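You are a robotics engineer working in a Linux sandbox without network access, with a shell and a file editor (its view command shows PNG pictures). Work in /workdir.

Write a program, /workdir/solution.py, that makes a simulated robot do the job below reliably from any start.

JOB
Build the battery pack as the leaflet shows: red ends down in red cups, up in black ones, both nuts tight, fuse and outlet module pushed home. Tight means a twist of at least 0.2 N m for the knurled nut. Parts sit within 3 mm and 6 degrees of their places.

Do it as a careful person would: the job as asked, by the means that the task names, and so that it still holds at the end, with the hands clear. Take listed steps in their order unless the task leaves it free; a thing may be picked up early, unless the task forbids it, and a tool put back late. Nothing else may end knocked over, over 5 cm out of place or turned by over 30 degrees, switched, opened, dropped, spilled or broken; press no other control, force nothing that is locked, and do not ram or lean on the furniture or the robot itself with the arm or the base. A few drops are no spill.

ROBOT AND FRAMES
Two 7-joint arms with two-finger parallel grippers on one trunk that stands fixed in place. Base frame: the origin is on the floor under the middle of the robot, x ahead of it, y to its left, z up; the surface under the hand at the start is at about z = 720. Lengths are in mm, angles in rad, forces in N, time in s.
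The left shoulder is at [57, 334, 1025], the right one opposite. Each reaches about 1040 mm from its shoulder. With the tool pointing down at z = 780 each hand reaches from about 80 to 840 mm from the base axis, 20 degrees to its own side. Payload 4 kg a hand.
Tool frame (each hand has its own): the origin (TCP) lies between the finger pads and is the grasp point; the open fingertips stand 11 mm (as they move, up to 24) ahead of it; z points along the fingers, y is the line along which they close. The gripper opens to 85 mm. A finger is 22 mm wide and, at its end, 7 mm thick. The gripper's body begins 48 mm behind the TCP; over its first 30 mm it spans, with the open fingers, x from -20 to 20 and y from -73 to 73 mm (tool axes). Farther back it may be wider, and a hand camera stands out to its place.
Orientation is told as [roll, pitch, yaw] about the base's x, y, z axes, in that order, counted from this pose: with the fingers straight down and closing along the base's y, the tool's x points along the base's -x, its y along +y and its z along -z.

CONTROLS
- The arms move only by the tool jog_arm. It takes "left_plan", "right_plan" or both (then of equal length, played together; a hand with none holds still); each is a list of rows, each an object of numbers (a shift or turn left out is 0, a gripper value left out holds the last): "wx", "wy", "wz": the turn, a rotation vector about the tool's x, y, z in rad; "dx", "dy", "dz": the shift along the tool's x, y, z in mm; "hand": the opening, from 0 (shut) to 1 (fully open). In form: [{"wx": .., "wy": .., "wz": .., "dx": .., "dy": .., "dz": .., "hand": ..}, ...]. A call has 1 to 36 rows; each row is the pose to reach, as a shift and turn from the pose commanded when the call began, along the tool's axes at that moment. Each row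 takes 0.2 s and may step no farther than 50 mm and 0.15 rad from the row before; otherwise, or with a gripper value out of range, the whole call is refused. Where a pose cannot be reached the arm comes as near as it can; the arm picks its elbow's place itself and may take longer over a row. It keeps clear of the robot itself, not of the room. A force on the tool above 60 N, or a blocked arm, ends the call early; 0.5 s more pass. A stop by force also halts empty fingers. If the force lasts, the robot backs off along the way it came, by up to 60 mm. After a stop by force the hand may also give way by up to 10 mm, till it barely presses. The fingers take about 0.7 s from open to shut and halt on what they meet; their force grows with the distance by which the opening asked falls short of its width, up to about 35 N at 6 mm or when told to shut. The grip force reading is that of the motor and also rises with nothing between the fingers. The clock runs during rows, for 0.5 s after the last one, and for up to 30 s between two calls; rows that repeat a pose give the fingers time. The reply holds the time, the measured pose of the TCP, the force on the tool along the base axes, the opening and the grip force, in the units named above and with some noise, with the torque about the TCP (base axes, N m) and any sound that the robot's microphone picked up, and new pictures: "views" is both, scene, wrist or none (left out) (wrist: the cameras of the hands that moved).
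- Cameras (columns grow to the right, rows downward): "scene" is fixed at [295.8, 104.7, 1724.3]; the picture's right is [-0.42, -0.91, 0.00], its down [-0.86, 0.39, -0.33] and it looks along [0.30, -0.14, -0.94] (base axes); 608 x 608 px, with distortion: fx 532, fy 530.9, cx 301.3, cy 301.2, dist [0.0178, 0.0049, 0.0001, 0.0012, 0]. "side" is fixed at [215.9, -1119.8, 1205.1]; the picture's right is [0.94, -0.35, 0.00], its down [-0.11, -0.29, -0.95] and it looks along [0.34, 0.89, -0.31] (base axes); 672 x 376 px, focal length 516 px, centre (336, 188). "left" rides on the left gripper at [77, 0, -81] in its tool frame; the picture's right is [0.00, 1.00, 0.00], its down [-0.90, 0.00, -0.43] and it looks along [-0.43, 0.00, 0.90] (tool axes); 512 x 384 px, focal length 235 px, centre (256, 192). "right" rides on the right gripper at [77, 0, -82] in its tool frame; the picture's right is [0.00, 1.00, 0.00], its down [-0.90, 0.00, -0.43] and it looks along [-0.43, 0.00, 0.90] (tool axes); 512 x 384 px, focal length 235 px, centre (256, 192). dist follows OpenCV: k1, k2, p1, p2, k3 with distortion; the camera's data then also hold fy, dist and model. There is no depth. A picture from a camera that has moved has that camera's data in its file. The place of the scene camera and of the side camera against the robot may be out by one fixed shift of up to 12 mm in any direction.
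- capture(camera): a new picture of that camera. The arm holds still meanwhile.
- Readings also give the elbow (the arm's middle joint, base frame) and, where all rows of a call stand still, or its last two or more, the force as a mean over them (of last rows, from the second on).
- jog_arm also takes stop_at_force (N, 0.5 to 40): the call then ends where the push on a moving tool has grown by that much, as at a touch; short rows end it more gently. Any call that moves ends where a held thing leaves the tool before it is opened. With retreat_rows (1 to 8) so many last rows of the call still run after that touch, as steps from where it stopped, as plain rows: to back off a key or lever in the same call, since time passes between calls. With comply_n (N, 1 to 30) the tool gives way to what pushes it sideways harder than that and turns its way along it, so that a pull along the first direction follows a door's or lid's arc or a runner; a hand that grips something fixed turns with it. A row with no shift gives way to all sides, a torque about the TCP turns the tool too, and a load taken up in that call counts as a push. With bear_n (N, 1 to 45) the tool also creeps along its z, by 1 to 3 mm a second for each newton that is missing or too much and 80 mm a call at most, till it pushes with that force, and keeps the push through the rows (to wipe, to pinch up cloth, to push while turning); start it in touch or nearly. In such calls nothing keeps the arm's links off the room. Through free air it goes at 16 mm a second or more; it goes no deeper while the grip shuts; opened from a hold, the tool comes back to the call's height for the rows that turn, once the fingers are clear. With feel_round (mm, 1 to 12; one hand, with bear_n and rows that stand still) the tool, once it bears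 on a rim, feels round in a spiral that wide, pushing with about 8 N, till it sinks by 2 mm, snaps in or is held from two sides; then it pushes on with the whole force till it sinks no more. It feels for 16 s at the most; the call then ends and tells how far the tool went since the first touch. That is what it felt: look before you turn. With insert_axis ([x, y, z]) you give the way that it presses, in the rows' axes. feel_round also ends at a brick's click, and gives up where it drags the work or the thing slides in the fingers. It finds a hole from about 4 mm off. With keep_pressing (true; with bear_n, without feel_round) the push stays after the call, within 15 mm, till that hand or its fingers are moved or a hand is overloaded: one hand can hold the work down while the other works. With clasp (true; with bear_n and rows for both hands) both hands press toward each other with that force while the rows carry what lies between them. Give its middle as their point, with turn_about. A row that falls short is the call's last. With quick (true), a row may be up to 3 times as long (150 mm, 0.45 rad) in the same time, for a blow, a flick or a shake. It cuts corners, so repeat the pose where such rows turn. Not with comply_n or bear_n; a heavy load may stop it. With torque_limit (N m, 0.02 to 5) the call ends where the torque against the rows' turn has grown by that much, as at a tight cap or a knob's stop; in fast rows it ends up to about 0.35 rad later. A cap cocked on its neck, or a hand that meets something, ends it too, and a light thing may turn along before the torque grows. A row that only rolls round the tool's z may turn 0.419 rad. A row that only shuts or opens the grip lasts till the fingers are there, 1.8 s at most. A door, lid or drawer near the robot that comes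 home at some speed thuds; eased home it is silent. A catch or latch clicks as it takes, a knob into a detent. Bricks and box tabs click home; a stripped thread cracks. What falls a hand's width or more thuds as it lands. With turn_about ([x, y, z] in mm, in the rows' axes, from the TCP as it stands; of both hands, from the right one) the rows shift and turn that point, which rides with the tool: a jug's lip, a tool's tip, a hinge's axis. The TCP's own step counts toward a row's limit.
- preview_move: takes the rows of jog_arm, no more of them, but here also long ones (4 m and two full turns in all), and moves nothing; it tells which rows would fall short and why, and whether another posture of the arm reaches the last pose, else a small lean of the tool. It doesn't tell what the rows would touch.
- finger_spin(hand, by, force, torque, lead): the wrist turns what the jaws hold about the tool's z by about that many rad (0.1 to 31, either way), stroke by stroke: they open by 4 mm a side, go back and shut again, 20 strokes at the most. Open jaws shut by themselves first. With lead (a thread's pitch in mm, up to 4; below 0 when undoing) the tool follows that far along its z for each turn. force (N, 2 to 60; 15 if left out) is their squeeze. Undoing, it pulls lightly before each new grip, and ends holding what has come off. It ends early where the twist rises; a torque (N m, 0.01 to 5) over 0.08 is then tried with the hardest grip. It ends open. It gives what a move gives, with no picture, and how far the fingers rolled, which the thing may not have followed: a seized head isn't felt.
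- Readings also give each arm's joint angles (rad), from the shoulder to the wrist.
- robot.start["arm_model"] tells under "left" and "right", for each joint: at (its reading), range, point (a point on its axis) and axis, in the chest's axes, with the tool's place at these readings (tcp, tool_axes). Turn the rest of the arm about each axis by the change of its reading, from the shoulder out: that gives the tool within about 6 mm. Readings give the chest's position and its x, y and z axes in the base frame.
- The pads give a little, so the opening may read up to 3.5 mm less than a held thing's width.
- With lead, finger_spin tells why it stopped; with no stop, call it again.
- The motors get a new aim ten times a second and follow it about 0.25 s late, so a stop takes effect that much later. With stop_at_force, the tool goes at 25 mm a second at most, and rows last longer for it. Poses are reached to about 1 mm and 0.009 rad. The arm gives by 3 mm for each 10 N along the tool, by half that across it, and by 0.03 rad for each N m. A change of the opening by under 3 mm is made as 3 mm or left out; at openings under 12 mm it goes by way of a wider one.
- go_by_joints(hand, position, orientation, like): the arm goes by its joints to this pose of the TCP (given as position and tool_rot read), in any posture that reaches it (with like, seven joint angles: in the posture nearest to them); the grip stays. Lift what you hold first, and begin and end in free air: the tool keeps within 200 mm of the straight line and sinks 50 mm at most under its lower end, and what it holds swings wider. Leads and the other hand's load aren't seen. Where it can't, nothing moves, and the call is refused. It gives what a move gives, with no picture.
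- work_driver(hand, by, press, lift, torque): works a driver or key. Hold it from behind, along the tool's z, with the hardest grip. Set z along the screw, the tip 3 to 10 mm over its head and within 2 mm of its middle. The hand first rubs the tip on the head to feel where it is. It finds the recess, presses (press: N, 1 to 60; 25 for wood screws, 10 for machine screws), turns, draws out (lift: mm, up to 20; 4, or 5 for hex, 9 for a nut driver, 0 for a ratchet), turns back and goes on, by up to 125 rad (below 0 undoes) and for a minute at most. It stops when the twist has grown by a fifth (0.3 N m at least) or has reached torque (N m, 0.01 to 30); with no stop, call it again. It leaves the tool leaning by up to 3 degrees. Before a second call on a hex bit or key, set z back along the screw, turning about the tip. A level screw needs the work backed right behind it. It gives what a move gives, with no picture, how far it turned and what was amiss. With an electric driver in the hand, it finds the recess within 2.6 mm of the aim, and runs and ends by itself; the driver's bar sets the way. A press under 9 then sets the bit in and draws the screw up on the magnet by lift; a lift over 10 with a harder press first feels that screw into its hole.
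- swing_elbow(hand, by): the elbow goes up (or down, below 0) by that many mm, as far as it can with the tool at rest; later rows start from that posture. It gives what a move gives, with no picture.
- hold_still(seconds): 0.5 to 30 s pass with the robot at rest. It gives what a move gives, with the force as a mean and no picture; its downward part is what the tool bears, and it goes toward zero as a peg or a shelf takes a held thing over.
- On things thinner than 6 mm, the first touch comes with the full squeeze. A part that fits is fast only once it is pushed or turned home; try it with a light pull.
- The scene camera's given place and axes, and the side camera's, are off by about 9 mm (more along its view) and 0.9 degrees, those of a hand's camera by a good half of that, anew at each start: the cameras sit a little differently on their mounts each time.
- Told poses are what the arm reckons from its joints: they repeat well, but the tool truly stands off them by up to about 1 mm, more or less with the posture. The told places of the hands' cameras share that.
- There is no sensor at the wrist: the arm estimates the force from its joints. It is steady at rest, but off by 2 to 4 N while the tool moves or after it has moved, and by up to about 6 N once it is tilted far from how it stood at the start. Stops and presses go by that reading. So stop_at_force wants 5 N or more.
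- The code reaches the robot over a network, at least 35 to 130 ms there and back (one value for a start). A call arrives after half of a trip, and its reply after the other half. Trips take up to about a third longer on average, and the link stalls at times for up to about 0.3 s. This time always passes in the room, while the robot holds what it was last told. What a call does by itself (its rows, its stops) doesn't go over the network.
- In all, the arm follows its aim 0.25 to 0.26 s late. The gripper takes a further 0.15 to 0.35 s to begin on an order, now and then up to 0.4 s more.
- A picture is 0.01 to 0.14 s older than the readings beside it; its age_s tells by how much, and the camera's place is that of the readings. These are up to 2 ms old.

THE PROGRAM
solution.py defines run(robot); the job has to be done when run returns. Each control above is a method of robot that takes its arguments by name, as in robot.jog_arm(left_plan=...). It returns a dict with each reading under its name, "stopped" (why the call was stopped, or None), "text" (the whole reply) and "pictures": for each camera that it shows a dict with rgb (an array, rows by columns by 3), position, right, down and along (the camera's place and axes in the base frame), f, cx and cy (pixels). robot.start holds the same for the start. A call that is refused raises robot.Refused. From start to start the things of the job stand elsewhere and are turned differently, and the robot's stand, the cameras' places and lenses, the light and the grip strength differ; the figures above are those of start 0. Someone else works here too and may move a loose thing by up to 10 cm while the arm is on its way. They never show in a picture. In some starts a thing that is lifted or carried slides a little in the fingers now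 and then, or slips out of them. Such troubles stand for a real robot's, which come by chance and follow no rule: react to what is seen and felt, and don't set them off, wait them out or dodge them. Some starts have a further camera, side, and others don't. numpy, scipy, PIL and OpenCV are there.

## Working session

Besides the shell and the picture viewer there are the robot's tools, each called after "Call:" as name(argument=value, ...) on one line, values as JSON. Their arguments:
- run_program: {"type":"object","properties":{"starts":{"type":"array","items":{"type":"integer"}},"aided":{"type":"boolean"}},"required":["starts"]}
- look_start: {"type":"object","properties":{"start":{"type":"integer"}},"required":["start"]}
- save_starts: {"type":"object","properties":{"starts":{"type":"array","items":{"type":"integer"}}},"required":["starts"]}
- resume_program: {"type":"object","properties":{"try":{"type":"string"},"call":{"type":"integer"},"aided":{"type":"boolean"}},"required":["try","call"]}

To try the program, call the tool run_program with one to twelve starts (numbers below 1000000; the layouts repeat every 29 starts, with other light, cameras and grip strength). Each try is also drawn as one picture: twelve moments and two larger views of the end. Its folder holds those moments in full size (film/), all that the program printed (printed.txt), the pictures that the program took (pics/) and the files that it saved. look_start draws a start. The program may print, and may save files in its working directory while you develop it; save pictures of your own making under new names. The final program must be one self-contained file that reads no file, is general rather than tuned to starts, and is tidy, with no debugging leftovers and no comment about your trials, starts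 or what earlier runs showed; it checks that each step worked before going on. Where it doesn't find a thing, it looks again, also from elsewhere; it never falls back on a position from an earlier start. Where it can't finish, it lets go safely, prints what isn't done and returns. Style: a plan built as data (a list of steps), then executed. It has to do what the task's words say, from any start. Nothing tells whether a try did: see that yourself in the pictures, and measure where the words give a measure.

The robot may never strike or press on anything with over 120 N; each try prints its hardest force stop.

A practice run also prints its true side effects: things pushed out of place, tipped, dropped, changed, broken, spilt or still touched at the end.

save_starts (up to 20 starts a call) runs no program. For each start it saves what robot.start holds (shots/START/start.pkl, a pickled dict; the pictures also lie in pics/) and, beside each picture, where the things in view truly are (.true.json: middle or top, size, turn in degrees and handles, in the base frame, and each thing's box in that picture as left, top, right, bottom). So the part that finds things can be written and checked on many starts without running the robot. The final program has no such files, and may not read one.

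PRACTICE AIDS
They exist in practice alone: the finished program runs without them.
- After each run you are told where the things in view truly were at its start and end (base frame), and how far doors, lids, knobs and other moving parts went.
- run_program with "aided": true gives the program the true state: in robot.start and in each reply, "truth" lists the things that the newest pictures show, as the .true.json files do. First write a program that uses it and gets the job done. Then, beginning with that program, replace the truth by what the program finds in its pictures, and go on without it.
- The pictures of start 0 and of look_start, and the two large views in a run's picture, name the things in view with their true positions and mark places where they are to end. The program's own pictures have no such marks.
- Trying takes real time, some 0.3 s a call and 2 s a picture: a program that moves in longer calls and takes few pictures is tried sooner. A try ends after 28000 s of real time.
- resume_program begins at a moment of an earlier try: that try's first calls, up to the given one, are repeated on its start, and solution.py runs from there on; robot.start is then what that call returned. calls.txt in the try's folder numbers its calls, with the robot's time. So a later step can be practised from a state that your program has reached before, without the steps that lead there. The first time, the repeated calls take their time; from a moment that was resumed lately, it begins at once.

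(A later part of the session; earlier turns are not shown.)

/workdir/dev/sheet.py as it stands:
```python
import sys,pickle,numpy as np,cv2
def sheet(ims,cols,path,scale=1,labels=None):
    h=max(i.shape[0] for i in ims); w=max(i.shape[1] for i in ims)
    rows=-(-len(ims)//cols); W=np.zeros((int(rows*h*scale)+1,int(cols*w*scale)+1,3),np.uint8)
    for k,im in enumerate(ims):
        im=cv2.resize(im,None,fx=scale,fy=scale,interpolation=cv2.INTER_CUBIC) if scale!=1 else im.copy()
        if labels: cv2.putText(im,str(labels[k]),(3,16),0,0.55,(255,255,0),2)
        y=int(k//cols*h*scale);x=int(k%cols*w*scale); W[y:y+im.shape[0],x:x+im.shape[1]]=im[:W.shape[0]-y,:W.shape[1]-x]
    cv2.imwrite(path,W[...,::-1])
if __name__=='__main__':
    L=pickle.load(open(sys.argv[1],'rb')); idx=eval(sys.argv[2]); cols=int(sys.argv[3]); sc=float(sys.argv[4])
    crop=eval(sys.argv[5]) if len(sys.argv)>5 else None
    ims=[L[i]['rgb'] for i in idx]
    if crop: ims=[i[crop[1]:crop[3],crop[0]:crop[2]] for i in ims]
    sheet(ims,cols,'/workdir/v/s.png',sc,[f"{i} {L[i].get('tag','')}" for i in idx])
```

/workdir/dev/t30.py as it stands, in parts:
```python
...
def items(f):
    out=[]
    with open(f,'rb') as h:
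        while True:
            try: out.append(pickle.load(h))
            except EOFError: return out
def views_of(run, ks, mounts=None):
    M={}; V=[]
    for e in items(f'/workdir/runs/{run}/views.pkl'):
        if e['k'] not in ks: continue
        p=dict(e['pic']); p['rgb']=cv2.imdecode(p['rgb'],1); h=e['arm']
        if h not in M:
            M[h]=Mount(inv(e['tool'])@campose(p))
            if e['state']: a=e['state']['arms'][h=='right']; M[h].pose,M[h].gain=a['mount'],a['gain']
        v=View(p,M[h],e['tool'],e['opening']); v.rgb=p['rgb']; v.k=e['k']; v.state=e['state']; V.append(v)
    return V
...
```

```bash
cd /workdir; cat src/50_arms.py; sed -n 120,246p src/10_geometry.py
```

```text
# ---------------------------------------------------------------------------
# The arms, and moving them.
# ---------------------------------------------------------------------------

DOWN = turn(Y, 180)
FULL_OPENING = 85.0
REACH = 729.0
ROW_SHIFT, ROW_TURN = 65.0, 13.0
# The arm does not see the room, and tilting the hand drives the elbow outward: it is raised again after each leg.
LEG_TILT, MOST_SPLAY, LEFTMOST_WRIST = 30.0, 60.0, 550.0
CRUISE = TABLE_HEIGHT + MAT_THICKNESS + CELL.high[2] + 14
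HAND_BALLS = np.array([[0, 0, 5, 30], [0, 0, -50, 70], [0, 0, -120, 60], [80, 0, -120, 50], [0, 0, -210, 55], [0, 0, -300, 55]])


class Trouble(Exception):
    """A move or a check went wrong; the step may be tried again."""


def facing(heading, tilt):
    """A tool that leans from straight down toward a heading, with its camera on that side."""
    return turn(Z, heading) @ turn(Y, -tilt) @ DOWN @ turn(Z, 180)


def camera_pose(picture):
    axes = np.c_[picture["right"], picture["down"], picture["along"]]
    return pose(picture["position"], Rotation.from_matrix(axes).as_matrix())


def signed_angle(a, b, axis):
    return np.arctan2((np.cross(a, b) * axis).sum(-1), (a * b).sum(-1))


class Arm:
    """One arm: its build, its readings, the pose that it was last told, and what it holds."""

    def __init__(self, name, start):
        self.name, self.side = name, 1 if name == "left" else -1
        self.error, self.load, self.width, self.checks = np.eye(4), None, None, 0
        self.read(start)
        self.aim = self.told
        self.told_mount = inv(self.told) @ camera_pose(start["pictures"][name])
        self.mount = Mount(self.told_mount)
        model, straight, points = start["arm_model"][name], np.eye(4), []
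        for at, point, axis in zip(model["at"], model["point"], model["axis"]):
            points.append(apply(straight, point))
            straight = straight @ about(point, turn(axis, -np.degrees(at)))
        chest = pose(start["chest position"], np.transpose(start["chest axes"]))
        self.shoulder = apply(chest, np.r_[points[0][:2], points[1][2]])
        self.upper, self.fore, self.hand = np.diff([p[2] for p in points[1::2] + [apply(straight, model["tcp"])]])

    def read(self, reply):
        axes = Rotation.from_euler("xyz", reply[self.name + "_tool_rot"]).as_matrix()
        self.told = pose(reply[self.name + "_position"], axes) @ DOWN
        self.opening, self.elbow = reply[self.name + "_opening"], np.array(reply[self.name + "_elbow"])
        self.joints = np.array(reply[self.name + "_joint angles"])

    @property
    def tool(self):
        """Where the tool truly stands, going by the last look."""
        return self.told @ self.error

    @property
    def target(self):
        """Where the tool is truly held to."""
        return self.aim @ self.error

    @property
    def splay(self):
        """How far the elbow stands outward from over the line between shoulder and wrist."""
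        return self.side * unit(np.cross(Z, self.spans(self.told))) @ (self.elbow - self.shoulder)

    def spans(self, tools):
        """From the shoulder to the wrist, for some tool poses."""
        return tools[..., :3, 3] - self.hand * tools[..., :3, 2] - self.shoulder

    def posture(self, tools):
        """With the elbow up: the wrist's distance, its bend, and the turns of the joints before and after the bend."""
        span = self.spans(tools)
        distance, out = norm(span, axis=-1), unit(span)
        along = (self.upper ** 2 - self.fore ** 2 + distance[..., None] ** 2) / (2 * distance[..., None])
        hinge = unit(np.cross(Z, out))
        forearm = unit(span - along * out - np.sqrt(np.maximum(self.upper ** 2 - along ** 2, 0)) * np.cross(out, hinge))
        pointing = tools[..., :3, 2]
        bend = unit(np.cross(forearm, pointing))
        bend *= np.where((bend * hinge).sum(-1, keepdims=True) < -0.5, -1, 1)
        return (distance, signed_angle(forearm, pointing, bend),
                signed_angle(hinge, bend, forearm), signed_angle(-bend, tools[..., :3, 1], pointing))

    def joint_angles(self, tool):
        """The joint angles for a tool pose, with the elbow up."""
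        (x, y, z), (distance, bend, before, after) = self.spans(tool), self.posture(tool)
        at_shoulder, at_wrist = (np.arccos(np.clip((a * a + distance ** 2 - b * b) / (2 * a * distance), -1, 1))
                                 for a, b in ((self.upper, self.fore), (self.fore, self.upper)))
        return np.array([-self.side * np.arctan2(y, x), np.arccos(z / distance) - at_shoulder, 0,
                         at_shoulder + at_wrist, self.side * before, bend, self.side * after]).tolist()

    def strain(self, tools, reserve=0):
        """What it costs to take each tool pose: infinite where the arm cannot, or not with some mm in reserve."""
        distance, bend, _, roll = self.posture(tools)
        distance, bend, roll = distance + reserve, np.abs(bend) + reserve / 200, np.abs(roll) + reserve / 200
        cost = 0.6 * ramp(distance, 695, REACH) ** 2 + 0.1 * roll + 1.5 * ramp(roll, 1.9, 2.7) + 2 * ramp(bend, 1.7, 2.0)
        wrist = (self.spans(tools) + self.shoulder)[..., 1]
        possible = (distance < REACH) & (distance > 320) & (roll < 2.75) & (bend < 2.0) & (wrist < LEFTMOST_WRIST)
        return np.where(possible, cost + 2.5 * ramp(-self.side * wrist, 0, 250), np.inf)

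    def within_reach(self, tool):
        """The tool pose, leant about its TCP as far as the arm needs it."""
        inward = self.shoulder - tool[:3, 3]
        most = (inward @ inward + self.hand ** 2 - REACH ** 2) / (2 * norm(inward) * self.hand)
        lean = angle(-tool[:3, 2], inward) - np.degrees(np.arccos(np.clip(most, -1, 1)))
        return about(tool[:3, 3], turn(np.cross(-tool[:3, 2], inward), max(lean, 0))) @ tool

    def windings(self, goal):
        """The extra turns with which the tool can roll to a pose, the one that suits the last joint first."""
        def last_joint(extra):
            _, _, before, after = self.posture(between(self.target, goal, np.linspace(0, 1, 25), extra))
            total = np.unwrap(before + after)
            return abs(self.side * (self.joints[4] + self.joints[6]) + total[-1] - total[0] - before[-1])

        return sorted((0, 1, -1), key=last_joint)[:2]

    def bulk(self, opening):
        """Points on the hand and its load, in the tool frame."""
        load = [apply(self.load.pose, self.load.shape.hull[::3])] if self.load else []
        return np.vstack([*hand_points(2 * round(opening / 2)), *load])

    def looking_at(self, point, distance, attitude):
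        """The pose of a tool in that attitude whose camera looks at a point from that distance."""
        return self.within_reach(pose(point - apply(attitude @ self.told_mount, distance * Z)) @ attitude)

    @property
    def rest(self):
        return shift(450, self.side * 470, 980) @ facing(-self.side * 20, 0)


def stretch(A, B, most_shift, most_turn=6.0, extra=0):
    """Row poses from A to B."""
    fine = between(A, B, np.linspace(0, 1, 5), extra)
    distance, degrees = np.sum([gap(a, b) for a, b in zip(fine, fine[1:])], 0)
    count = max(1, int(np.ceil(max(distance / most_shift, degrees / most_turn))))
    return list(between(A, B, np.arange(1, count + 1) / count, extra))


def nearest_approach(paths):
    """How near two hands come on paths of equal length."""
    a, b = (np.array([apply(tool, HAND_BALLS[:, :3]) for tool in path]) for path in paths)
    return (norm(a[:, :, None] - b[:, None], axis=-1) - HAND_BALLS[:, 3] - HAND_BALLS[:, 3:]).min()


class Body:
    """Both arms, and all calls to the robot."""

    def __init__(self, robot):
        self.robot, self.arms = robot, [Arm(name, robot.start) for name in ("left", "right")]

    @property
    def holder(self):
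        return next((arm for arm in self.arms if arm.load), None)

    def other(self, arm):
        return self.arms[arm is self.arms[0]]

    def call(self, control, **arguments):
        try:
            reply = getattr(self.robot, control)(**arguments)
        except self.robot.Refused as refusal:
            raise Trouble(f"{control} was refused: {refusal}") from None
        if "left_position" in reply:
            for arm in self.arms:
                arm.read(reply)
        return reply

    def work(self, arm, control, **arguments):
        """Calls a control that moves an arm to a pose of its own choosing."""
        reply = self.call(control, hand=arm.name, **arguments)
        arm.aim = arm.told
        return reply

    @staticmethod
    def rows(arm, path, openings=()):
        rows, before = [], np.zeros(3)
        for tool, opening in itertools.zip_longest(path, openings):
            move = untwist(inv(arm.aim) @ tool @ inv(arm.error))
            move[3:] = before = min((move[3:], move[3:] - 2 * np.pi * unit(move[3:])), key=lambda w: norm(w - before))
            rows.append(dict(zip(("dx", "dy", "dz", "wx", "wy", "wz"), move.tolist())))
            if opening is not None:
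                rows[-1]["hand"] = float(np.clip(opening / FULL_OPENING, 0, 1))
        return rows

    def play(self, paths, openings=None, **options):
        """Moves the arms through row poses. With options, the caller expects a touch; else a stop is trouble."""
        free, openings = not set(options) - {"quick"}, openings or {}
        while True:
            plans = {arm: self.rows(arm, path, openings.get(arm, ())) for arm, path in paths.items()}
            turned = np.max([[norm([row["wx"], row["wy"], row["wz"]]) for row in plan] for plan in plans.values()], 0)
            tilted = np.max([[angle(arm.target[:3, 2], tool[:3, 2]) for tool in path] for arm, path in paths.items()], 0)
            count = int(min([36, len(turned), *np.flatnonzero((turned > 3.6) | (tilted > LEG_TILT)).clip(1)]))
            reply = self.call("jog_arm", **{arm.name + "_plan": plan[:count] for arm, plan in plans.items()}, **options)
            for arm, path in paths.items():
                wanted = path[count - 1] @ inv(arm.error)
                astray = reply["stopped"] or "bear_n" in options or free and max(gap(wanted, arm.told)) > 3
                arm.aim = arm.told if astray else between(wanted, arm.told, [0.4 * free])[0]
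            for arm in self.arms:
                if arm.load and arm.opening < arm.width - 5.5:
                    arm.load = None
                    raise Trouble("the part slipped out of the fingers")
            if free and reply["stopped"]:
                raise Trouble(reply["stopped"])
            for arm in paths:
                if "quick" in options and arm.splay > MOST_SPLAY:
                    self.work(arm, "swing_elbow", by=300)
            if reply["stopped"] or count == len(turned):
                return reply
            paths = {arm: path[count:] for arm, path in paths.items()}
            openings = {arm: values[count:] for arm, values in openings.items()}

    def glide(self, arm, goal, step=30.0, **options):
        """A short, straight move."""
        return self.play({arm: stretch(arm.target, goal, step)}, **options)

    def rise(self, arm, *heights):
        self.play({arm: [arm.within_reach(shift(z=height) @ arm.target) for height in heights]})

    def grip(self, arm, opening):
        self.call("jog_arm", **{arm.name + "_plan": [{"hand": float(np.clip(opening / FULL_OPENING, 0, 1))}]})

    def look(self, arm):
        picture = self.call("capture", camera=arm.name)["pictures"][arm.name]
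        return View(picture, arm.mount, arm.told, arm.opening)

    @staticmethod
    def course(arm, goal, opening, relief, extra):
        """Row poses and openings that take a hand up, over all that is in the way, and down to a pose."""
        start, opening = arm.target, arm.opening if opening is None else opening
        over = between(start, goal, np.linspace(0, 1, 31), extra)
        rises = relief.excess(over, arm.bulk(max(opening, arm.opening)), 16) + 16
        if norm(goal[:2, 3] - start[:2, 3]) > 25:
            rises = np.maximum(rises, CRUISE - (arm.bulk(opening) @ over[:, 2, :3].T).min(0) - over[:, 2, 3])
        level = (over[:, 2, 3] + rises)[rises > 0].max(initial=0)
        first, last = (shift(z=max(level - tool[2, 3], 0)) @ tool for tool in (start, goal))
        up = stretch(start, first, 40) if first[2, 3] > start[2, 3] else []
        if up and gap(start, up[0])[0] > 15:
            up.insert(0, shift(z=8) @ start)
        down = stretch(last, goal, 40) if last[2, 3] > goal[2, 3] else []
        path = up + stretch(first, last, ROW_SHIFT, ROW_TURN, extra) + down
        openings = [None] * len(up) + [None if arm.load else opening] * (len(path) - len(up))
        return [arm.within_reach(tool) for tool in path], openings

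    def travel(self, goals, relief):
        """Takes hands to poses in free air; `goals` has a pose and an opening for each. An idle hand makes way."""
        goals = dict(goals)
        arm, other = next(iter(goals)), self.other(next(iter(goals)))
        if other not in goals:
            path = between(arm.target, goals[arm][0], np.linspace(0, 1, 9))
            if nearest_approach([path, [other.target] * 9]) < 130 and gap(other.target, other.rest)[0] > 10:
                goals[other] = other.rest, None
        for extras in itertools.product(*(each.windings(goal) for each, (goal, _) in goals.items())):
            courses = {each: self.course(each, *goals[each], relief, extra) for each, extra in zip(goals, extras)}
            paths, openings = self.timed(courses)
            thinned = {each: path[::-1][::1 + len(path) // 37][::-1] for each, path in paths.items()}
            preview = self.call("preview_move", **{each.name + "_plan": self.rows(each, thinned[each]) for each in paths})
            if "fall short" not in preview["text"]:
                self.play(paths, openings, quick=True)
                break
        else:
            for each in reversed(goals):
                self.detour(each, *goals[each], relief)
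        for each, (goal, opening) in goals.items():
            if max(gap(each.tool, each.within_reach(goal))) > 6:
                raise Trouble(f"the {each.name} hand did not get there")
            if opening is not None and abs(each.opening - opening) > 3:
                self.grip(each, opening)

    @staticmethod
    def timed(courses):
        """Paths and openings of equal length, in which the first hand waits for as long as the other is in its way."""
        options = []
        for wait in range(0, 2 + len(list(courses.values())[-1][0]) if len(courses) > 1 else 1, 2):
            waits = dict(zip(courses, (wait, 0)))
            length = max(waits[arm] + len(path) for arm, (path, _) in courses.items())
            paths = {arm: ([arm.target] * waits[arm] + path + path[-1:] * length)[:length] for arm, (path, _) in courses.items()}
            openings = {arm: ([None] * waits[arm] + values + [None] * length)[:length] for arm, (_, values) in courses.items()}
            options.append((min(nearest_approach(paths.values()), 40) - wait if len(paths) > 1 else 0, paths, openings))
        return max(options, key=lambda option: option[0])[1:]

    def detour(self, arm, goal, opening, relief):
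        """Goes to a pose by the joints, well above everything, where rows cannot get there."""
        level = max(relief.excess(tool[None], arm.bulk(FULL_OPENING), 120)[0] + tool[2, 3] for tool in (arm.target, goal))
        first, last = (arm.within_reach(shift(z=np.clip(level + 70 - tool[2, 3], 0, 170)) @ tool) for tool in (arm.target, goal))
        self.play({arm: [arm.within_reach(tool) for tool in stretch(arm.target, shift(z=first[2, 3] - arm.target[2, 3]) @ arm.target, 30)]})
        self.work(arm, "go_by_joints", position=last[:3, 3].tolist(), like=arm.joint_angles(last),
                  orientation=Rotation.from_matrix((last @ DOWN)[:3, :3]).as_euler("xyz").tolist())
        if opening is not None:
            self.grip(arm, opening)
        self.glide(arm, arm.within_reach(goal))
    """A set of boxes and cylinders that answers distance and line-of-sight questions."""

    def __init__(self, solids):
        self.items = list(solids)
        frames = np.array([s.frame for s in self.items]).reshape(-1, 4, 4)
        self.axes, self.centres = frames[:, :3, :3], frames[:, :3, 3]
        self.half = np.array([s.half for s in self.items]).reshape(-1, 3)
        self.round = np.array([s.round for s in self.items], bool)
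        self.extent = np.einsum("mij,mj->mi", np.abs(self.axes), self.half)

    def bounds(self):
        return (self.centres - self.extent).min(0), (self.centres + self.extent).max(0)

    def near(self, low, high):
        return np.flatnonzero(((self.centres + self.extent > low) & (self.centres - self.extent < high)).all(1))

    def local(self, points, which):
        return (points[None] - self.centres[which, None]) @ self.axes[which]

    def distance(self, points, cap=15.0):
        """Signed distance from each point to the nearest solid, `cap` at most."""
        least = np.full(len(points), float(cap))
        if not len(points):
            return least
        for i in self.near(points.min(0) - cap, points.max(0) + cap):
            close = np.flatnonzero((np.abs(points - self.centres[i]) < self.extent[i] + cap).all(1))
            q = np.abs((points[close] - self.centres[i]) @ self.axes[i])
            if self.round[i]:
                q = np.c_[np.hypot(q[:, 0], q[:, 1]) - self.half[i, 0], q[:, 2] - self.half[i, 2]]
            else:
                q = q - self.half[i]
            least[close] = np.minimum(least[close], norm(np.maximum(q, 0), axis=1) + np.minimum(q.max(1), 0))
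        return least

    def hides(self, points, eye, grow=0.0):
        """Which points have a solid (grown by `grow`) between themselves and the eye."""
        if not len(points):
            return np.zeros(0, bool)
        which = self.near(np.minimum(points.min(0), eye) - 5, np.maximum(points.max(0), eye) + 5)
        start = self.local(points, which)
        ray = self.local(eye[None], which) - start
        ray[np.abs(ray) < 1e-9] = 1e-9
        half = np.maximum(self.half[which, None] + grow, 1e-3)
        a, b = (-half - start) / ray, (half - start) / ray
        enter, leave = np.minimum(a, b).max(2), np.maximum(a, b).min(2)
        square = (ray[..., :2] ** 2).sum(2)
        middle = -(ray[..., :2] * start[..., :2]).sum(2) / square
        spread = middle ** 2 - ((start[..., :2] ** 2).sum(2) - half[..., 0] ** 2) / square
        spread = np.sign(spread) * np.sqrt(np.abs(spread))
        is_round = self.round[which, None]
        enter = np.where(is_round, np.maximum(enter, middle - spread), enter)
        leave = np.where(is_round, np.minimum(leave, middle + spread), leave)
        return (np.maximum(enter, 0) < np.minimum(leave, 1)).any(0)


def circle(radius, z=0.0, step=2.0):
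    """Rows of point, tangent and inward direction round a level circle."""
    a = spaced(0, 2 * np.pi, min(step / radius, 0.6))
    c, s, o = np.cos(a), np.sin(a), np.zeros_like(a)
    return np.c_[radius * c, radius * s, z + o, -s, c, o, -c, -s, o]


def line(a, b, inward, step=2.0):
    """Rows of point, tangent and inward direction along a line."""
    a, b = np.array(a, float), np.array(b, float)
    length = norm(b - a)
    trim = min(1.0, length / 4)
    t = spaced(trim, length - trim, max(step, length / 40))[:, None]
    return np.c_[a + t * unit(b - a), 0 * t + unit(b - a), 0 * t + unit(inward)]


def carried(T, rows):
    """Rows of a point and some directions, moved by T."""
    out = (rows.reshape(-1, 3) @ T[:3, :3].T).reshape(rows.shape)
    out[:, :3] += T[:3, 3]
    return out


def solid_edges(solid):
    """The edges of a solid, one array of rows for each."""
    h = solid.half
    if solid.round:
        edges = [circle(h[0], z) for z in (-h[2], h[2])]
        for rows in edges:
            rows[:, 6:] = unit(-rows[:, :3] / h ** 2)
    else:
        corners = [np.array(c) for c in itertools.product((-1, 1), repeat=3)]
        edges = [line(a * h, b * h, -a - b) for a, b in itertools.combinations(corners, 2) if (a != b).sum() == 1]
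    return [carried(solid.frame, rows) for rows in edges]


def solid_flanks(solid, eye):
    """The two straight outlines that a cylinder shows to an eye."""
    x, y, _ = (eye - solid.frame[:3, 3]) @ solid.frame[:3, :3]
    radius, _, half = solid.half
    if np.hypot(x, y) < 1.05 * radius:
        return []
    turns = np.arctan2(y, x) + np.array([-1, 1]) * np.arccos(radius / np.hypot(x, y))
    feet = radius * np.c_[np.cos(turns), np.sin(turns), [0, 0]]
    return [carried(solid.frame, line(foot - half * Z, foot + half * Z, -foot)) for foot in feet]


def solid_skin(solid, step):
    """Rows of point and outward normal, spread over the surface of a solid."""
    h, rows = solid.half, []
    if solid.round:
        ring = circle(h[0], 0, step)[:, :3]
        rows += [np.c_[ring + z * Z, ring / h[0]] for z in spaced(-h[2], h[2], step)]
        disc = np.vstack([circle(r, 0, step)[:, :3] for r in spaced(0, h[0], step)])
        rows += [np.c_[disc + side * h[2] * Z, 0 * disc + side * Z] for side in (-1, 1)]
    else:
        for k, side in itertools.product(range(3), (-1, 1)):
            points = grid(*([side * h[k]] if i == k else spaced(-h[i], h[i], step) for i in range(3)))
            rows.append(np.c_[points, 0 * points + side * np.eye(3)[k]])
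    return carried(solid.frame, np.vstack(rows))


def solid_hull(solid, step):
    """Points on the surface of a solid, its edges and corners among them."""
    spans = [np.linspace(-h, h, int(np.ceil(2 * h / step)) + 1) for h in solid.half]
    if solid.round:
        ring = circle(solid.half[0], 0, step)[:, :3]
        points = np.vstack([ring + z * Z for z in spans[2]] + [ring / 2 + z * Z for z in spans[2][[0, -1]]])
    else:
        points = grid(*spans)
        points = points[(np.abs(points) > solid.half - 1e-6).any(1)]
    return apply(solid.frame, points)
```

```bash
cd /workdir/runs; for r in 010* 011* 012* 013* 014* 015* 016* 017*; do echo "== $r: $(grep -c . $r/printed.txt) $(grep -E -o '^[a-z 0-9,]+: .*' $r/printed.txt | grep -v -E 'may have slid' | cut -c1-70 | uniq -c | head -5 | tr -s ' ' | tr '\n' '|')  slid=$(grep -c 'may have slid' $r/printed.txt)"; done 2>&1 | cut -c1-330
```

```text
== 010_start0: 7  3 red link: no way was found to fit the red link| 1 board: the board does not go down| 2 outlet module: the part lay badly in the fingers, and was put down|  slid=0
== 010_start13: 17  1 cell 5, red end up: the part slipped out of the fingers| 1 cell 3, red end down: the part lay badly in the fingers, and was put d| 1 cell 3, red end down: the cell does not go down| 1 cell 3, red end down: the part lay badly in the fingers, and was put d| 1 sleeve 1: the part slipped out of the fingers|  sl
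== 010_start3: 8  6 outlet module: the part lay badly in the fingers, and was put down|  slid=0
== 010_start4: 3  1 black link: the part slipped out of the fingers| 1 black link: no way was found to fit the black link|  slid=0
== 011_start0: 1   slid=0
== 012_start0: 11  4 nut 1: jog_arm was refused: row 1 steps farther than a row can; nothin| 1 nut 1: the base is not where it was| 4 nut 1: jog_arm was refused: row 1 steps farther than a row can; nothin|  slid=0
== 013_start1: 0   slid=0
== 013_start10: 7  2 nut 2: the nut is not tight| 4 fuse: no fuse was found|  slid=0
== 013_start11: 0   slid=0
== 013_start12: 11  1 sleeve 1: jog_arm was refused: row 1 steps farther than a row can; not| 1 board: the board does not go down| 5 fuse: no fuse was found|  slid=2
== 013_start13: 9  1 nut 2: the nut is not tight|  slid=7
== 013_start17: 9  1 nut 1: the base is not where it was| 1 fuse: the fuse is not where it was| 1 fuse: the fingers did not shut on the fuse| 1 fuse: the left hand did not get there| 1 fuse: the fingers did not shut on the fuse|  slid=1
== 013_start2: 0   slid=0
== 013_start21: 0   slid=0
== 013_start4: 0   slid=0
== 013_start5: 0   slid=0
== 013_start6: 0   slid=0
== 013_start7: 0   slid=0
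== 014_start0: 1   slid=0
== 015_start44: 8  2 nut 1: jog_arm was refused: row 1 steps farther than a row can; nothin| 2 nut 2: jog_arm was refused: row 1 steps farther than a row can; nothin| 1 fuse: the fingers did not shut on the fuse|  slid=2
== 015_start46: 8  2 nut 1: jog_arm was refused: row 1 steps farther than a row can; nothin| 3 nut 2: jog_arm was refused: row 1 steps farther than a row can; nothin|  slid=2
== 015_start47: 16  3 nut 1: jog_arm was refused: row 1 steps farther than a row can; nothin| 2 nut 2: jog_arm was refused: row 1 steps farther than a row can; nothin| 1 fuse: the part slipped out of the fingers|  slid=9
== 015_start48: 5  2 nut 1: jog_arm was refused: row 1 steps farther than a row can; nothin| 2 nut 2: jog_arm was refused: row 1 steps farther than a row can; nothin|  slid=0
== 015_start49: 8  1 red link: stopped in row 5 (left hand): the arm was blocked (upper arm| 1 red link: stopped in row 2 (left hand): the arm was blocked; the comma| 2 red link: stopped in row 2 (left hand): the arm was blocked (upper arm|  slid=2
== 015_start50: 16  1 cell 8, red end down: the part slipped out of the fingers| 2 nut 1: jog_arm was refused: row 1 steps farther than a row can; nothin| 1 nut 2: the part slipped out of the fingers| 2 nut 2: the fingers did not shut on the nut| 1 nut 2: the fingers met something on the way to the nut|  slid=6
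== 015_start51: 6  2 nut 1: jog_arm was refused: row 1 steps farther than a row can; nothin| 2 nut 2: jog_arm was refused: row 1 steps farther than a row can; nothin|  slid=1
== 015_start59: 8  1 board: the part slipped out of the fingers| 4 board: no board was found|  slid=1
== 015_start60: 15  1 nut 1: the nut is not where it was| 2 nut 1: jog_arm was refused: row 1 steps farther than a row can; nothin| 1 nut 2: the nut is not where it was| 2 nut 2: jog_arm was refused: row 1 steps farther than a row can; nothin|  slid=8
== 016_start49: 13  1 try: experiment(s, robot)|  slid=0
== 017_start13: 17  1 try: r = old(self, control, **k)|  slid=0
```

```bash
cd /workdir/runs; for r in 010_start13 010_start4 015_start47 015_start50 015_start59; do echo "== $r"; grep -n -B5 -E "slipped out" $r/log.txt | cut -c1-260 | head -24; done; cat ../dev/probe.py | head -90
```

```text
== 010_start13
71-   #65 t82.9 jog_arm {'stop_at_force': 10} L [801.4 356.7 799.8] r5 e[-2.1 -1.8 -2.6]/0.39 F[ 0.6 -0.2  1.4] o38.1
72-   #66 t84.3 jog_arm  L [801.5 356.8 800.3] r1 e[0.1 0.1 0.5]/0.13 F[0.7 0.5 1.6] o18.4
73- MOVE seat left cost 0.1 [733.2  -1.6 810. ] z [ 0.18 -0.1  -0.98] y [-0.5  -0.87  0.  ] None 0.0s
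74-   #68 t87.1 jog_arm {'quick': True} L [752.9  99.3 891.6] r12 e[ 19.7 100.9  54.8]/9.23 F[-1.2 -0.9 -1.6] o0.0 q7 -0.1
75-      > stopped in row 9 (left hand): the held thing left the tool {} 
76:!! cell 5, red end up: the part slipped out of the fingers
--
398-   #365 t439.5 jog_arm {'stop_at_force': 10} L [648.9 280.9 791.2] r6 e[-0.3  0.2 -0.4]/0.10 F[ 0.5 -1.1  1.8] o36.0
399-   #366 t440.9 jog_arm  L [648.8 281.1 791.7] r1 e[-0.4  0.4  0.1]/0.10 F[-0.9 -0.9  1.2] o15.0
400- MOVE seat left cost 0.8 [719.   90.1 801.2] z [ 0.05 -0.09 -0.99] y [-0.87 -0.5   0.  ] None 0.0s
401-   #368 t444.8 jog_arm {'quick': True} L [711.9 107.4 911.7] r11 e[-7.2 17.3  1.5]/5.76 F[-0.1  1.6  0.4] o0.0 q7 0.8 R [ 464.2 -444.8  972.8] r11 e[14.5 25.3 -6.2]/4.50 F[-0.6 -0.1 -0.4] o24.1 q7 -0.5
402-      > stopped in row 10 (left hand): the held thing left the tool {'heard': 'thud'} 
403:!! sleeve 1: the part slipped out of the fingers
--
477-   #436 t530.3 jog_arm {'stop_at_force': 10} L [548.9 135.2 755.6] r4 e[-1.4 -0.5 -0.3]/0.52 F[-0.2 -0.9  1.7] o78.9
478-   #437 t532.1 jog_arm  L [548.8 135.2 756.5] r1 e[-1.5 -0.5  0.6]/0.25 F[-0.2 -1.1  1.2] o58.8
479- MOVE seat left cost 0.4 [720.   12.8 813.1] z [-0.   -0.27 -0.96] y [ 1. -0. -0.] None 0.0s
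480-   #439 t533.9 jog_arm {'quick': True} L [556.1 126.9 854.3] r19 e[-93.9 114.1 -12.7]/167.55 F[ 0.5 -0.6  0.6] o28.9 q7 0.8
481-      > stopped in row 6 (left hand): the held thing left the tool {} 
482:!! holder: the part slipped out of the fingers
== 010_start4
130-   #105 t147.7 jog_arm {'stop_at_force': 10} R [ 769.5 -390.8  753.5] r4 e[-0.5  0.1  0.2]/0.22 F[-1.  -0.8 -2.4] o76.4
131-   #106 t149.6 jog_arm  R [ 769.4 -390.8  753.2] r1 e[-0.6  0.1 -0.1]/0.19 F[-1.1 -1.  -2.7] o56.0
132- MOVE seat right cost 0.2 [ 720.6 -132.   828. ] z [-0. -0. -1.] y [ 1. -0. -0.] None 0.0s
133-   #108 t153.5 jog_arm {'quick': True} R [ 737.7 -223.5  874.4] r20 e[ 17.1 -91.5  18.5]/64.13 F[-0.4 -0.2 -2.1] o10.0 q7 0.4
134-      > stopped in row 15 (right hand): the held thing left the tool {'heard': 'thud'} 
135:!! black link: the part slipped out of the fingers
== 015_start47
730-   #643 t1225.1 jog_arm {'stop_at_force': 10} L [508.1 -85.7 759.3] r5 e[-0.1 -0.   1.1]/0.18 F[1.6 1.5 0.3] o35.2
731-   #644 t1226.5 jog_arm  L [508.1 -85.7 759.7] r1 e[-0.1 -0.   1.5]/0.19 F[-0.1 -0.9  2.1] o16.0
732- MOVE seat left cost 0.7 [714.7 -44.7 867.7] z [ 0.02 -0.61 -0.79] y [1.   0.03 0.  ] None 0.0s
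733-   #646 t1229.6 jog_arm {'quick': True} L [574.4 -72.4 901.3] r19 e[-140.3  -27.6    3.1]/112.49 F[ 0.1 -0.3  2.5] o0.0 q7 1.1
734-      > stopped in row 10 (left hand): the held thing left the tool {'heard': 'thud'} 
735:!! fuse: the part slipped out of the fingers
== 015_start50
255-   #203 t289.7 jog_arm {'stop_at_force': 10} R [867.1 -90.2 752.8] r5 e[-0.1 -0.   0.3]/0.07 F[ 1.8 -0.1  0.7] o38.1
256-   #204 t290.9 jog_arm  R [867.1 -90.1 752.7] r1 e[-0.1  0.1  0.2]/0.06 F[1.7 0.2 0.8] o18.3
257- MOVE pass right cost 6.7 [ 588.6 -120.9  901.7] z [ 0.43  0.75 -0.5 ] y [-0.75 -0.   -0.66] 18.0 0.8s
258-   #206 t293.7 jog_arm {'quick': True} L [488.6 249.8 969.9] r12 e[-50.3 278.1  11.1]/59.69 F[-1.4 -0.8 -1. ] o34.4 q7 1.3 R [866.6 -90.2 855.6] r12 e[278.   30.7 -46.1]/94.90 F[1.9 0.1 1. ] o0.0 q7 -0.3
259-      > stopped in row 5 (right hand): the held thing left the tool {} 
260:!! cell 8, red end down: the part slipped out of the fingers
--
621-   #542 t892.5 jog_arm  L [519.5 -75.6 901.5] r1 e[-0.3 -0.1  0. ]/0.23 F[ 1.4 -1.2 -5.5] o38.4
622-   #543 t893.7 jog_arm  L [519.   -4.7 905. ] r3 e[-0.1  0.9 -0.1]/0.34 F[ 0.7 -1.2 -5.5] o38.4
623- MOVE seat right cost 0.0 [ 721.6 -167.3  863.4] z [-0. -0. -1.] y [ 0.29 -0.96 -0.  ] None 0.0s
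624-   #545 t897.0 jog_arm {'quick': True} L [450.5 470.6 979.9] r12 e[ 0.5  0.6 -0. ]/0.66 F[ 0.2 -0.7 -0.4] o38.4 q7 0.9 R [ 722.3 -167.3  888.9] r12 e[ 0.7 -0.   2.5]/0.14 F[ 0.8 -0.1  2.3] o0.0 q7 0.1
625-      > stopped in row 12 (right hand): the held thing left the tool {} 
626:!! nut 2: the part slipped out of the fingers
== 015_start59
398-   #303 t415.5 jog_arm {'stop_at_force': 10} R [ 670.1 -369.1  768.9] r4 e[ 0.6 -0.2  0.5]/0.24 F[-2.4  0.9  0.4] o56.0
399-   #304 t417.3 jog_arm  R [ 670.2 -369.1  769.1] r1 e[ 0.7 -0.2  0.7]/0.24 F[-1.2  0.3  2.7] o36.0
400- MOVE seat right cost 0.2 [ 719.4 -108.6  847. ] z [-0.    0.04 -1.  ] y [1. 0. 0.] None 0.0s
401-   #306 t418.9 jog_arm {'quick': True} R [ 669.2 -364.2  860.6] r9 e[  19.8 -255.5  -19. ]/0.32 F[-1.2 -0.6  0.5] o2.9 q7 1.3
402-      > stopped in row 5 (right hand): the held thing left the tool {} 
403:!! board: the part slipped out of the fingers


# ===== development probe =====
import pickle, time, os, traceback, builtins, base64, zlib
np.set_printoptions(precision=2, suppress=True, linewidth=220)
LOG = open('log.txt', 'w')
def log(*a):
    LOG.write(' '.join(map(str, a)) + '\n'); LOG.flush()
def print(*a):
    log('!!', *a); builtins.print(*a)
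SH = {s.name: s for s in PARTS}
P = dict(n=0, clock=0, pic=None, k=0, b=None)
def tw(T):
    v = untwist(T); return np.r_[v[:3], np.degrees(v[3:])].round(2)
def dump_state(b):
    S = b.scene
    if not S.mat: return None
    th = lambda t: (t.shape.name, t.pose, t.askew, t.gripped, t.seat)
    return dict(n=P['n'], mat=S.mat.pose, fixtures=[tuple(f) for f in S.fixtures], things=[th(t) for t in S.things],
                pack=[S.things.index(t) for t in S.pack], fitted={k: S.things.index(t) for k, t in b.fitted.items() if t in S.things}, stale=b.stale, done=set(b.done),
                arms=[dict(mount=a.mount.pose, gain=a.mount.gain, aim=a.aim, told=a.told, error=a.error, load=th(a.load) if a.load else None, width=a.width, opening=a.opening) for a in b.body.arms])
def restore(b, d, told=False):
    S = b.scene
    def th(e):
        t = Thing(SH[e[0]], e[1]); t.askew, t.gripped, t.seat = e[2:]; return t
    S.mat = Thing(MAT, d['mat']); S.fixtures = [Solid(*f) for f in d['fixtures']]; S.things = [th(e) for e in d['things']]
    S.pack = [S.things[i] for i in d['pack']]; b.fitted = {k: S.things[i] for k, i in d['fitted'].items()}; b.stale = d['stale']; b.done = set(d['done']); P['n'] = d['n']
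    for a, e in zip(b.body.arms, d['arms']):
        a.mount.gain = e['gain']; a.mount.pose, a.aim, a.error, a.width = e['mount'], e['aim'], e['error'], e['width']; a.load = th(e['load']) if e['load'] else None
        if told: a.told, a.opening = e['told'], e['opening']
def wrap(cls, name):
    def deco(f):
        old = getattr(cls, name)
        setattr(cls, name, lambda *a, **k: f(old, *a, **k))
    return deco
def save(name, obj):
    with open(name, 'ab') as f: pickle.dump(obj, f)
@wrap(Body, 'call')
def _(old, self, control, **k):
    before = {a: a.told for a in self.arms}; P['n'] += 1
    try: r = old(self, control, **k)
    except Trouble as e: log('   #%d' % P['n'], control, 'REFUSED', e); raise
    if control == 'capture':
        P['pic'] = r['pictures'][k['camera']]; return r
    if control == 'preview_move':
        if 'fall short' in r['text']: log('   preview', r['text'][:300])
        return r
    P['clock'] = r['clock']
    opts = {x: (np.round(y, 2).tolist() if not isinstance(y, (str, bool)) else y) for x, y in k.items() if not x.endswith('_plan')}
    out = '   #%d t%.1f %s %s' % (P['n'], r['clock'], control[:11], opts or '')
    for a in self.arms:
        rows = k.get(a.name + '_plan')
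        if rows or k.get('hand') == a.name:
            err = ''
            if rows:
                w = a.aim @ twist([rows[-1].get(x, 0) for x in ('dx', 'dy', 'dz', 'wx', 'wy', 'wz')])
                err = 'r%d e%s/%.2f' % (len(rows), (a.told[:3, 3] - w[:3, 3]).round(1), gap(w, a.told)[1])
            out += ' %s %s %s F%s o%.1f' % (a.name[0].upper(), a.told[:3, 3].round(1), err, np.array(r[a.name + '_force']), a.opening)
            if k.get('quick') or control != 'jog_arm': out += ' q7 %.1f E%s' % (a.joints[6], np.round(r[a.name + '_elbow']).astype(int))
    log(out)
    extra = {x: r[x] for x in r if not x.startswith(('left', 'right', 'chest', 'stopped')) and x not in ('text', 'clock', 'pictures')}
    if extra or (r['stopped'] and 'as was asked' not in r['stopped']) or 'reach' in r['text']:
        log('      >', (r['stopped'] or '').split(';')[0][:150], extra, 'REACH' if 'reach' in r['text'] else '') if control != 'swing_elbow' or r['stopped'] else 0
    elif r['stopped']: log('      > touch')
    return r
@wrap(Body, 'look')
def _(old, self, arm):
    v = old(self, arm); v.rgb = P['pic']['rgb']; P['k'] += 1; v.k = P['k']; P['view'] = v
    pic = dict(P['pic']); pic['rgb'] = cv2.imencode('.png', v.rgb)[1]
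    save('views.pkl', dict(k=v.k, n=P['n'], arm=arm.name, pic=pic, tool=v.tool, opening=v.opening, state=dump_state(P['b'])))
    return v
def overlay(view, traces, label):
    im = cv2.resize(view.rgb, None, fx=2, fy=2, interpolation=cv2.INTER_CUBIC)
    for t in traces:
        for q in (t.laid()[1] + .5) * 2 - .5:
            x, y = int(round(q[0])), int(round(q[1]))
            if 0 < x < 1024 and 0 < y < 768: im[y, x] = (0, 255, 255) if t.carried_along else (255, 0, 255)
    cv2.putText(im, label, (5, 22), 0, 0.7, (255, 255, 0), 2)
    cv2.imwrite('g%03d.jpg' % view.k, im[..., ::-1], [1, 92])
@wrap(Scene, 'follow')
def _(old, self, view, things, *a, **k):
    p = things[0].pose; m = old(self, view, things, *a, **k)
    log('   v%d follow %s merit %.2f moved %s %.2f err %s' % (view.k, things[0].shape.name, m, (things[0].pose[:3, 3] - p[:3, 3]).round(2), gap(p, things[0].pose)[1], tw(view.error.pose)[:3])); return m
@wrap(Scene, 'fit_load')
def _(old, self, views, load):
    g = load.gripped; near, far = old(self, views, load); f = shift(z=fingertip(views[0].opening) - 8); off = lambda p: tw(inv(f) @ p @ inv(g) @ f)[[0, 1, 2, 4]]
    log('   v%d %s %s merit %.2f off %s' % (views[0].k, 'EXAM' if views[1:] else 'load', load.shape.name, near[0], off(near[1])), 'far %.2f %s' % (far[0], off(far[1])) if far[0] > near[0] + .03 or views[1:] else '')
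    if views[1:]:
        t = Thing(load.shape, views[0].hand @ (far if far[0] > near[0] + .04 else near)[1])
        for v in views: overlay(v, [Trace(v, t, Solids(moved(views[0].hand, gripper(views[0].opening)[:11])))], '%d exam' % v.k)
```

```bash
cd /workdir; git status >/dev/null 2>&1 || echo nogit; mkdir -p dev/bak && rm -rf dev/bak/src_1445 && cp -r src dev/bak/src_1445; sed -n 1,119p src/10_geometry.py; cat dev/t33.py dev/lib.py dev/ed.py
```

```text
nogit
import contextlib
import functools
import itertools
import re
from collections import namedtuple

import cv2
import numpy as np
from scipy import ndimage
from scipy.spatial.transform import Rotation

# ---------------------------------------------------------------------------
# Geometry. Poses are 4 x 4 matrices; lengths are in mm.
# ---------------------------------------------------------------------------

X, Y, Z = np.eye(3)
norm = np.linalg.norm
inv = np.linalg.inv


def unit(v):
    return np.asarray(v, float) / (norm(v, axis=-1, keepdims=True) + 1e-12)


def pose(position=(0, 0, 0), axes=None):
    T = np.eye(4)
    T[:3, 3] = position
    if axes is not None:
        T[:3, :3] = axes
    return T


def shift(x=0.0, y=0.0, z=0.0):
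    return pose((x, y, z))


def twist(v):
    """The pose with shift v[:3] and rotation vector v[3:]."""
    return pose(v[:3], cv2.Rodrigues(np.array(v[3:], float))[0])


def untwist(T):
    return np.r_[T[:3, 3], Rotation.from_matrix(T[:3, :3]).as_rotvec()]


def turn(axis, degrees):
    return twist(np.r_[0, 0, 0, unit(axis) * np.radians(degrees)])


def about(point, T):
    """The motion T, taken about a point instead of the origin."""
    return pose(point) @ T @ pose(-np.asarray(point, float))


def apply(T, points):
    return np.asarray(points, float) @ T[:3, :3].T + T[:3, 3]


def angle(a, b):
    return float(np.degrees(np.arccos(np.clip(unit(a) @ unit(b), -1, 1))))


def gap(A, B):
    """Distance (mm) and angle (degrees) between two poses."""
    v = untwist(inv(A) @ B)
    return norm(v[:3]), np.degrees(norm(v[3:]))


def aligning(a, b):
    """The least turn that takes direction a to direction b."""
    axis = np.cross(a, b)
    return turn(axis if norm(axis) > 1e-6 else np.cross(a, [0.3, 0.5, 0.8]), angle(a, b))


def between(A, B, shares, extra=0):
    """Poses on the way from A to B: z swings the shortest way, and the roll about it takes `extra` more turns."""
    relative = inv(A) @ B
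    swing = aligning(Z, relative[:3, 2])
    rolled = inv(swing) @ relative
    swing, roll = untwist(swing)[3:], np.degrees(np.arctan2(rolled[1, 0], rolled[0, 0])) + 360 * extra
    return np.array([A @ twist(share * np.r_[relative[:3, 3], swing]) @ turn(Z, share * roll) for share in shares])


def spaced(low, high, step):
    """Middles of equal pieces, about `step` long, of a span."""
    n = max(1, int(round((high - low) / step)))
    return low + (np.arange(n) + 0.5) * (high - low) / n


def grid(*spans):
    """Every combination of one value from each span, as rows."""
    return np.stack(np.meshgrid(*spans, indexing="ij"), -1).reshape(-1, len(spans)).astype(float)


def batches(rows, most):
    return np.array_split(rows, 1 + len(rows) // most)


def ramp(value, low, high):
    """0 at `low`, 1 at `high`, and level beyond them."""
    return np.clip((value - low) / (high - low), 0, 1)


Solid = namedtuple("Solid", "round frame half colour")


def box(x, y, length, width, low, high, colour=None):
    return Solid(False, shift(x, y, (low + high) / 2), np.array([length, width, high - low]) / 2, colour)


def cylinder(x, y, radius, low, high, colour=None):
    return Solid(True, shift(x, y, (low + high) / 2), np.array([radius, radius, (high - low) / 2]), colour)


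def moved(T, solids):
    return [s._replace(frame=T @ s.frame) for s in solids]


class Solids:
from t30 import *
def check(s,S):
    T=truth(s%29); bad=[]
    for t in T:
        d=min(norm(th.middle[:2]-t['centre'][:2]) for th in S.things)
        if d>4 and not any(w in t['name'] for w in ('mat','leaflet','stand')): bad.append((t['name'],np.round(t['centre']).tolist(),round(d)))
    return bad
def run_of(s):
    import os
    for r in sorted(glob.glob('/workdir/runs/*_start%d'%s))[::-1]:
        if os.path.exists(r+'/views.pkl') and r.split('/')[-1][:3] not in ('011','012','014') and int(r.split('/')[-1][:3])>=13: return r.split('/')[-1]
if __name__=='__main__':
  for s in eval(sys.argv[1]):
    V=views_of(run_of(s),range(1,13)) if s>=0 else load('006_start%d'%(-s%100))[0]; t=time.process_time(); S=Scene(); L=abs(s)%100%29 if s<0 else s%29
    S.take_in(V,[])
    t=time.process_time()-t
    sc={}
    for th in S.things: a=agreement(traces_of(th,V,Solids(S.solids(th)),4)); sc.setdefault(th.shape.name,[]).append((merit(a),*a))
    print(s,'cpu %.0f'%t,[x.name for x in S.missing(PARTS)],check(L,S),' '.join('%s %.2f'%(k[:4],min(v)[0])+('(%.2f,%.2f)'%min(v)[1:] if min(v)[0]<.56 else '') for k,v in sorted(sc.items())),flush=True)
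    if not S.missing(PARTS): pickle.dump((S.mat.pose,S.fixtures,[(t.shape.name,t.pose,t.askew) for t in S.things]),open('S%d.pkl'%L,'wb'))
import sys,pickle,glob,json,time
sys.path.insert(0,'/workdir/dev')
from sheet import sheet
exec(compile(''.join(open(f).read() for f in sorted(glob.glob('/workdir/src/*.py'))),'/workdir/dev/all.py','exec'))
open('/workdir/dev/all.py','w').write(''.join(open(f).read() for f in sorted(glob.glob('/workdir/src/*.py'))))
np.set_printoptions(precision=2,suppress=True,linewidth=220)
R0=np.diag([-1.,1,-1])
def toolpose(rd,h): return pose(rd[h+'_position'],Rotation.from_euler('xyz',rd[h+'_tool_rot']).as_matrix()@R0)
def campose(p): return pose(p['position'],Rotation.from_matrix(np.c_[p['right'],p['down'],p['along']]).as_matrix())
def load(run,tags=None):
    L=[p for p in pickle.load(open(f'/workdir/runs/{run}/log.pkl','rb')) if p['cam'] in('left','right') and (tags is None or p['tag'] in tags)]
    M={}; V=[]
    for p in L:
        h=p['cam']; t=toolpose(p['read'],h)
        if h not in M: M[h]=Mount(inv(t)@campose(p)); M[h].told=M[h].pose
        v=View(p,M[h],t,p['read'][h+'_opening']); v.rgb=p['rgb']; v.name=h; v.tag=p['tag']; V.append(v)
    return V,M
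def truth(s):
    out=[]
    for c in('scene','side','left','right'):
        for t in json.load(open(f'/workdir/shots/{s}/pics/000_{c}.true.json'))['things']:
            if not any(t['centre']==o['centre'] for o in out): out.append(t)
    return out
def draw(view,traces,scale=2,crop=False,mask=False,pad=20):
    im=cv2.resize(view.rgb,None,fx=scale,fy=scale,interpolation=cv2.INTER_CUBIC); U=[]
    if mask: m=cv2.resize(view.free,None,fx=scale,fy=scale,interpolation=cv2.INTER_NEAREST); im[cv2.Canny(m*255,50,100)>0]=(0,255,255)
    for t in traces:
        if t.view is not view: continue
        u=(t.laid()[1]+.5)*scale-.5; U.append(u)
        for q in u:
            x,y=int(round(q[0])),int(round(q[1]))
            if x>0 and y>0: im[y:y+1+(scale>2),x:x+1+(scale>2)]=(255,0,255)
    if crop and U and len(np.vstack(U)):
        u=np.vstack(U); lo=np.maximum(u.min(0)-pad,0).astype(int); hi=(u.max(0)+pad).astype(int); im=im[lo[1]:hi[1],lo[0]:hi[0]]
    return im
def sub(f,a,b,n=1):
    p=f if f.startswith('/') else '/workdir/src/'+f; s=open(p).read(); assert s.count(a)>=1,(f,a); assert n!=1 or s.count(a)==1,(f,a,s.count(a)); open(p,'w').write(s.replace(a,b))
def span(f,a,b,new):
    p=f if f.startswith('/') else '/workdir/src/'+f; s=open(p).read(); i=s.index(a); j=s.index(b,i) if b else len(s); open(p,'w').write(s[:i]+new+s[j:])
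```

```bash
cd /workdir/dev; cat > t39.py <<'E'
from t30 import *
run,k0,n=sys.argv[1],int(sys.argv[2]),int(sys.argv[3])
ims=[]
for e in items(f'/workdir/runs/{run}/views.pkl'):
    if k0<=e['k']<k0+n:
        im=cv2.imdecode(e['pic']['rgb'],1)[...,::-1].copy(); cv2.putText(im,str(e['k']),(5,20),0,0.7,(0,255,255),2); ims.append(im)
while len(ims)%3: ims.append(ims[0]*0)
cv2.imwrite('/workdir/v/m.jpg',np.vstack([np.hstack(ims[i:i+3]) for i in range(0,len(ims),3)]),[1,88])
E
python t39.py 015_start59 97 6
```

```text
(no output)
```

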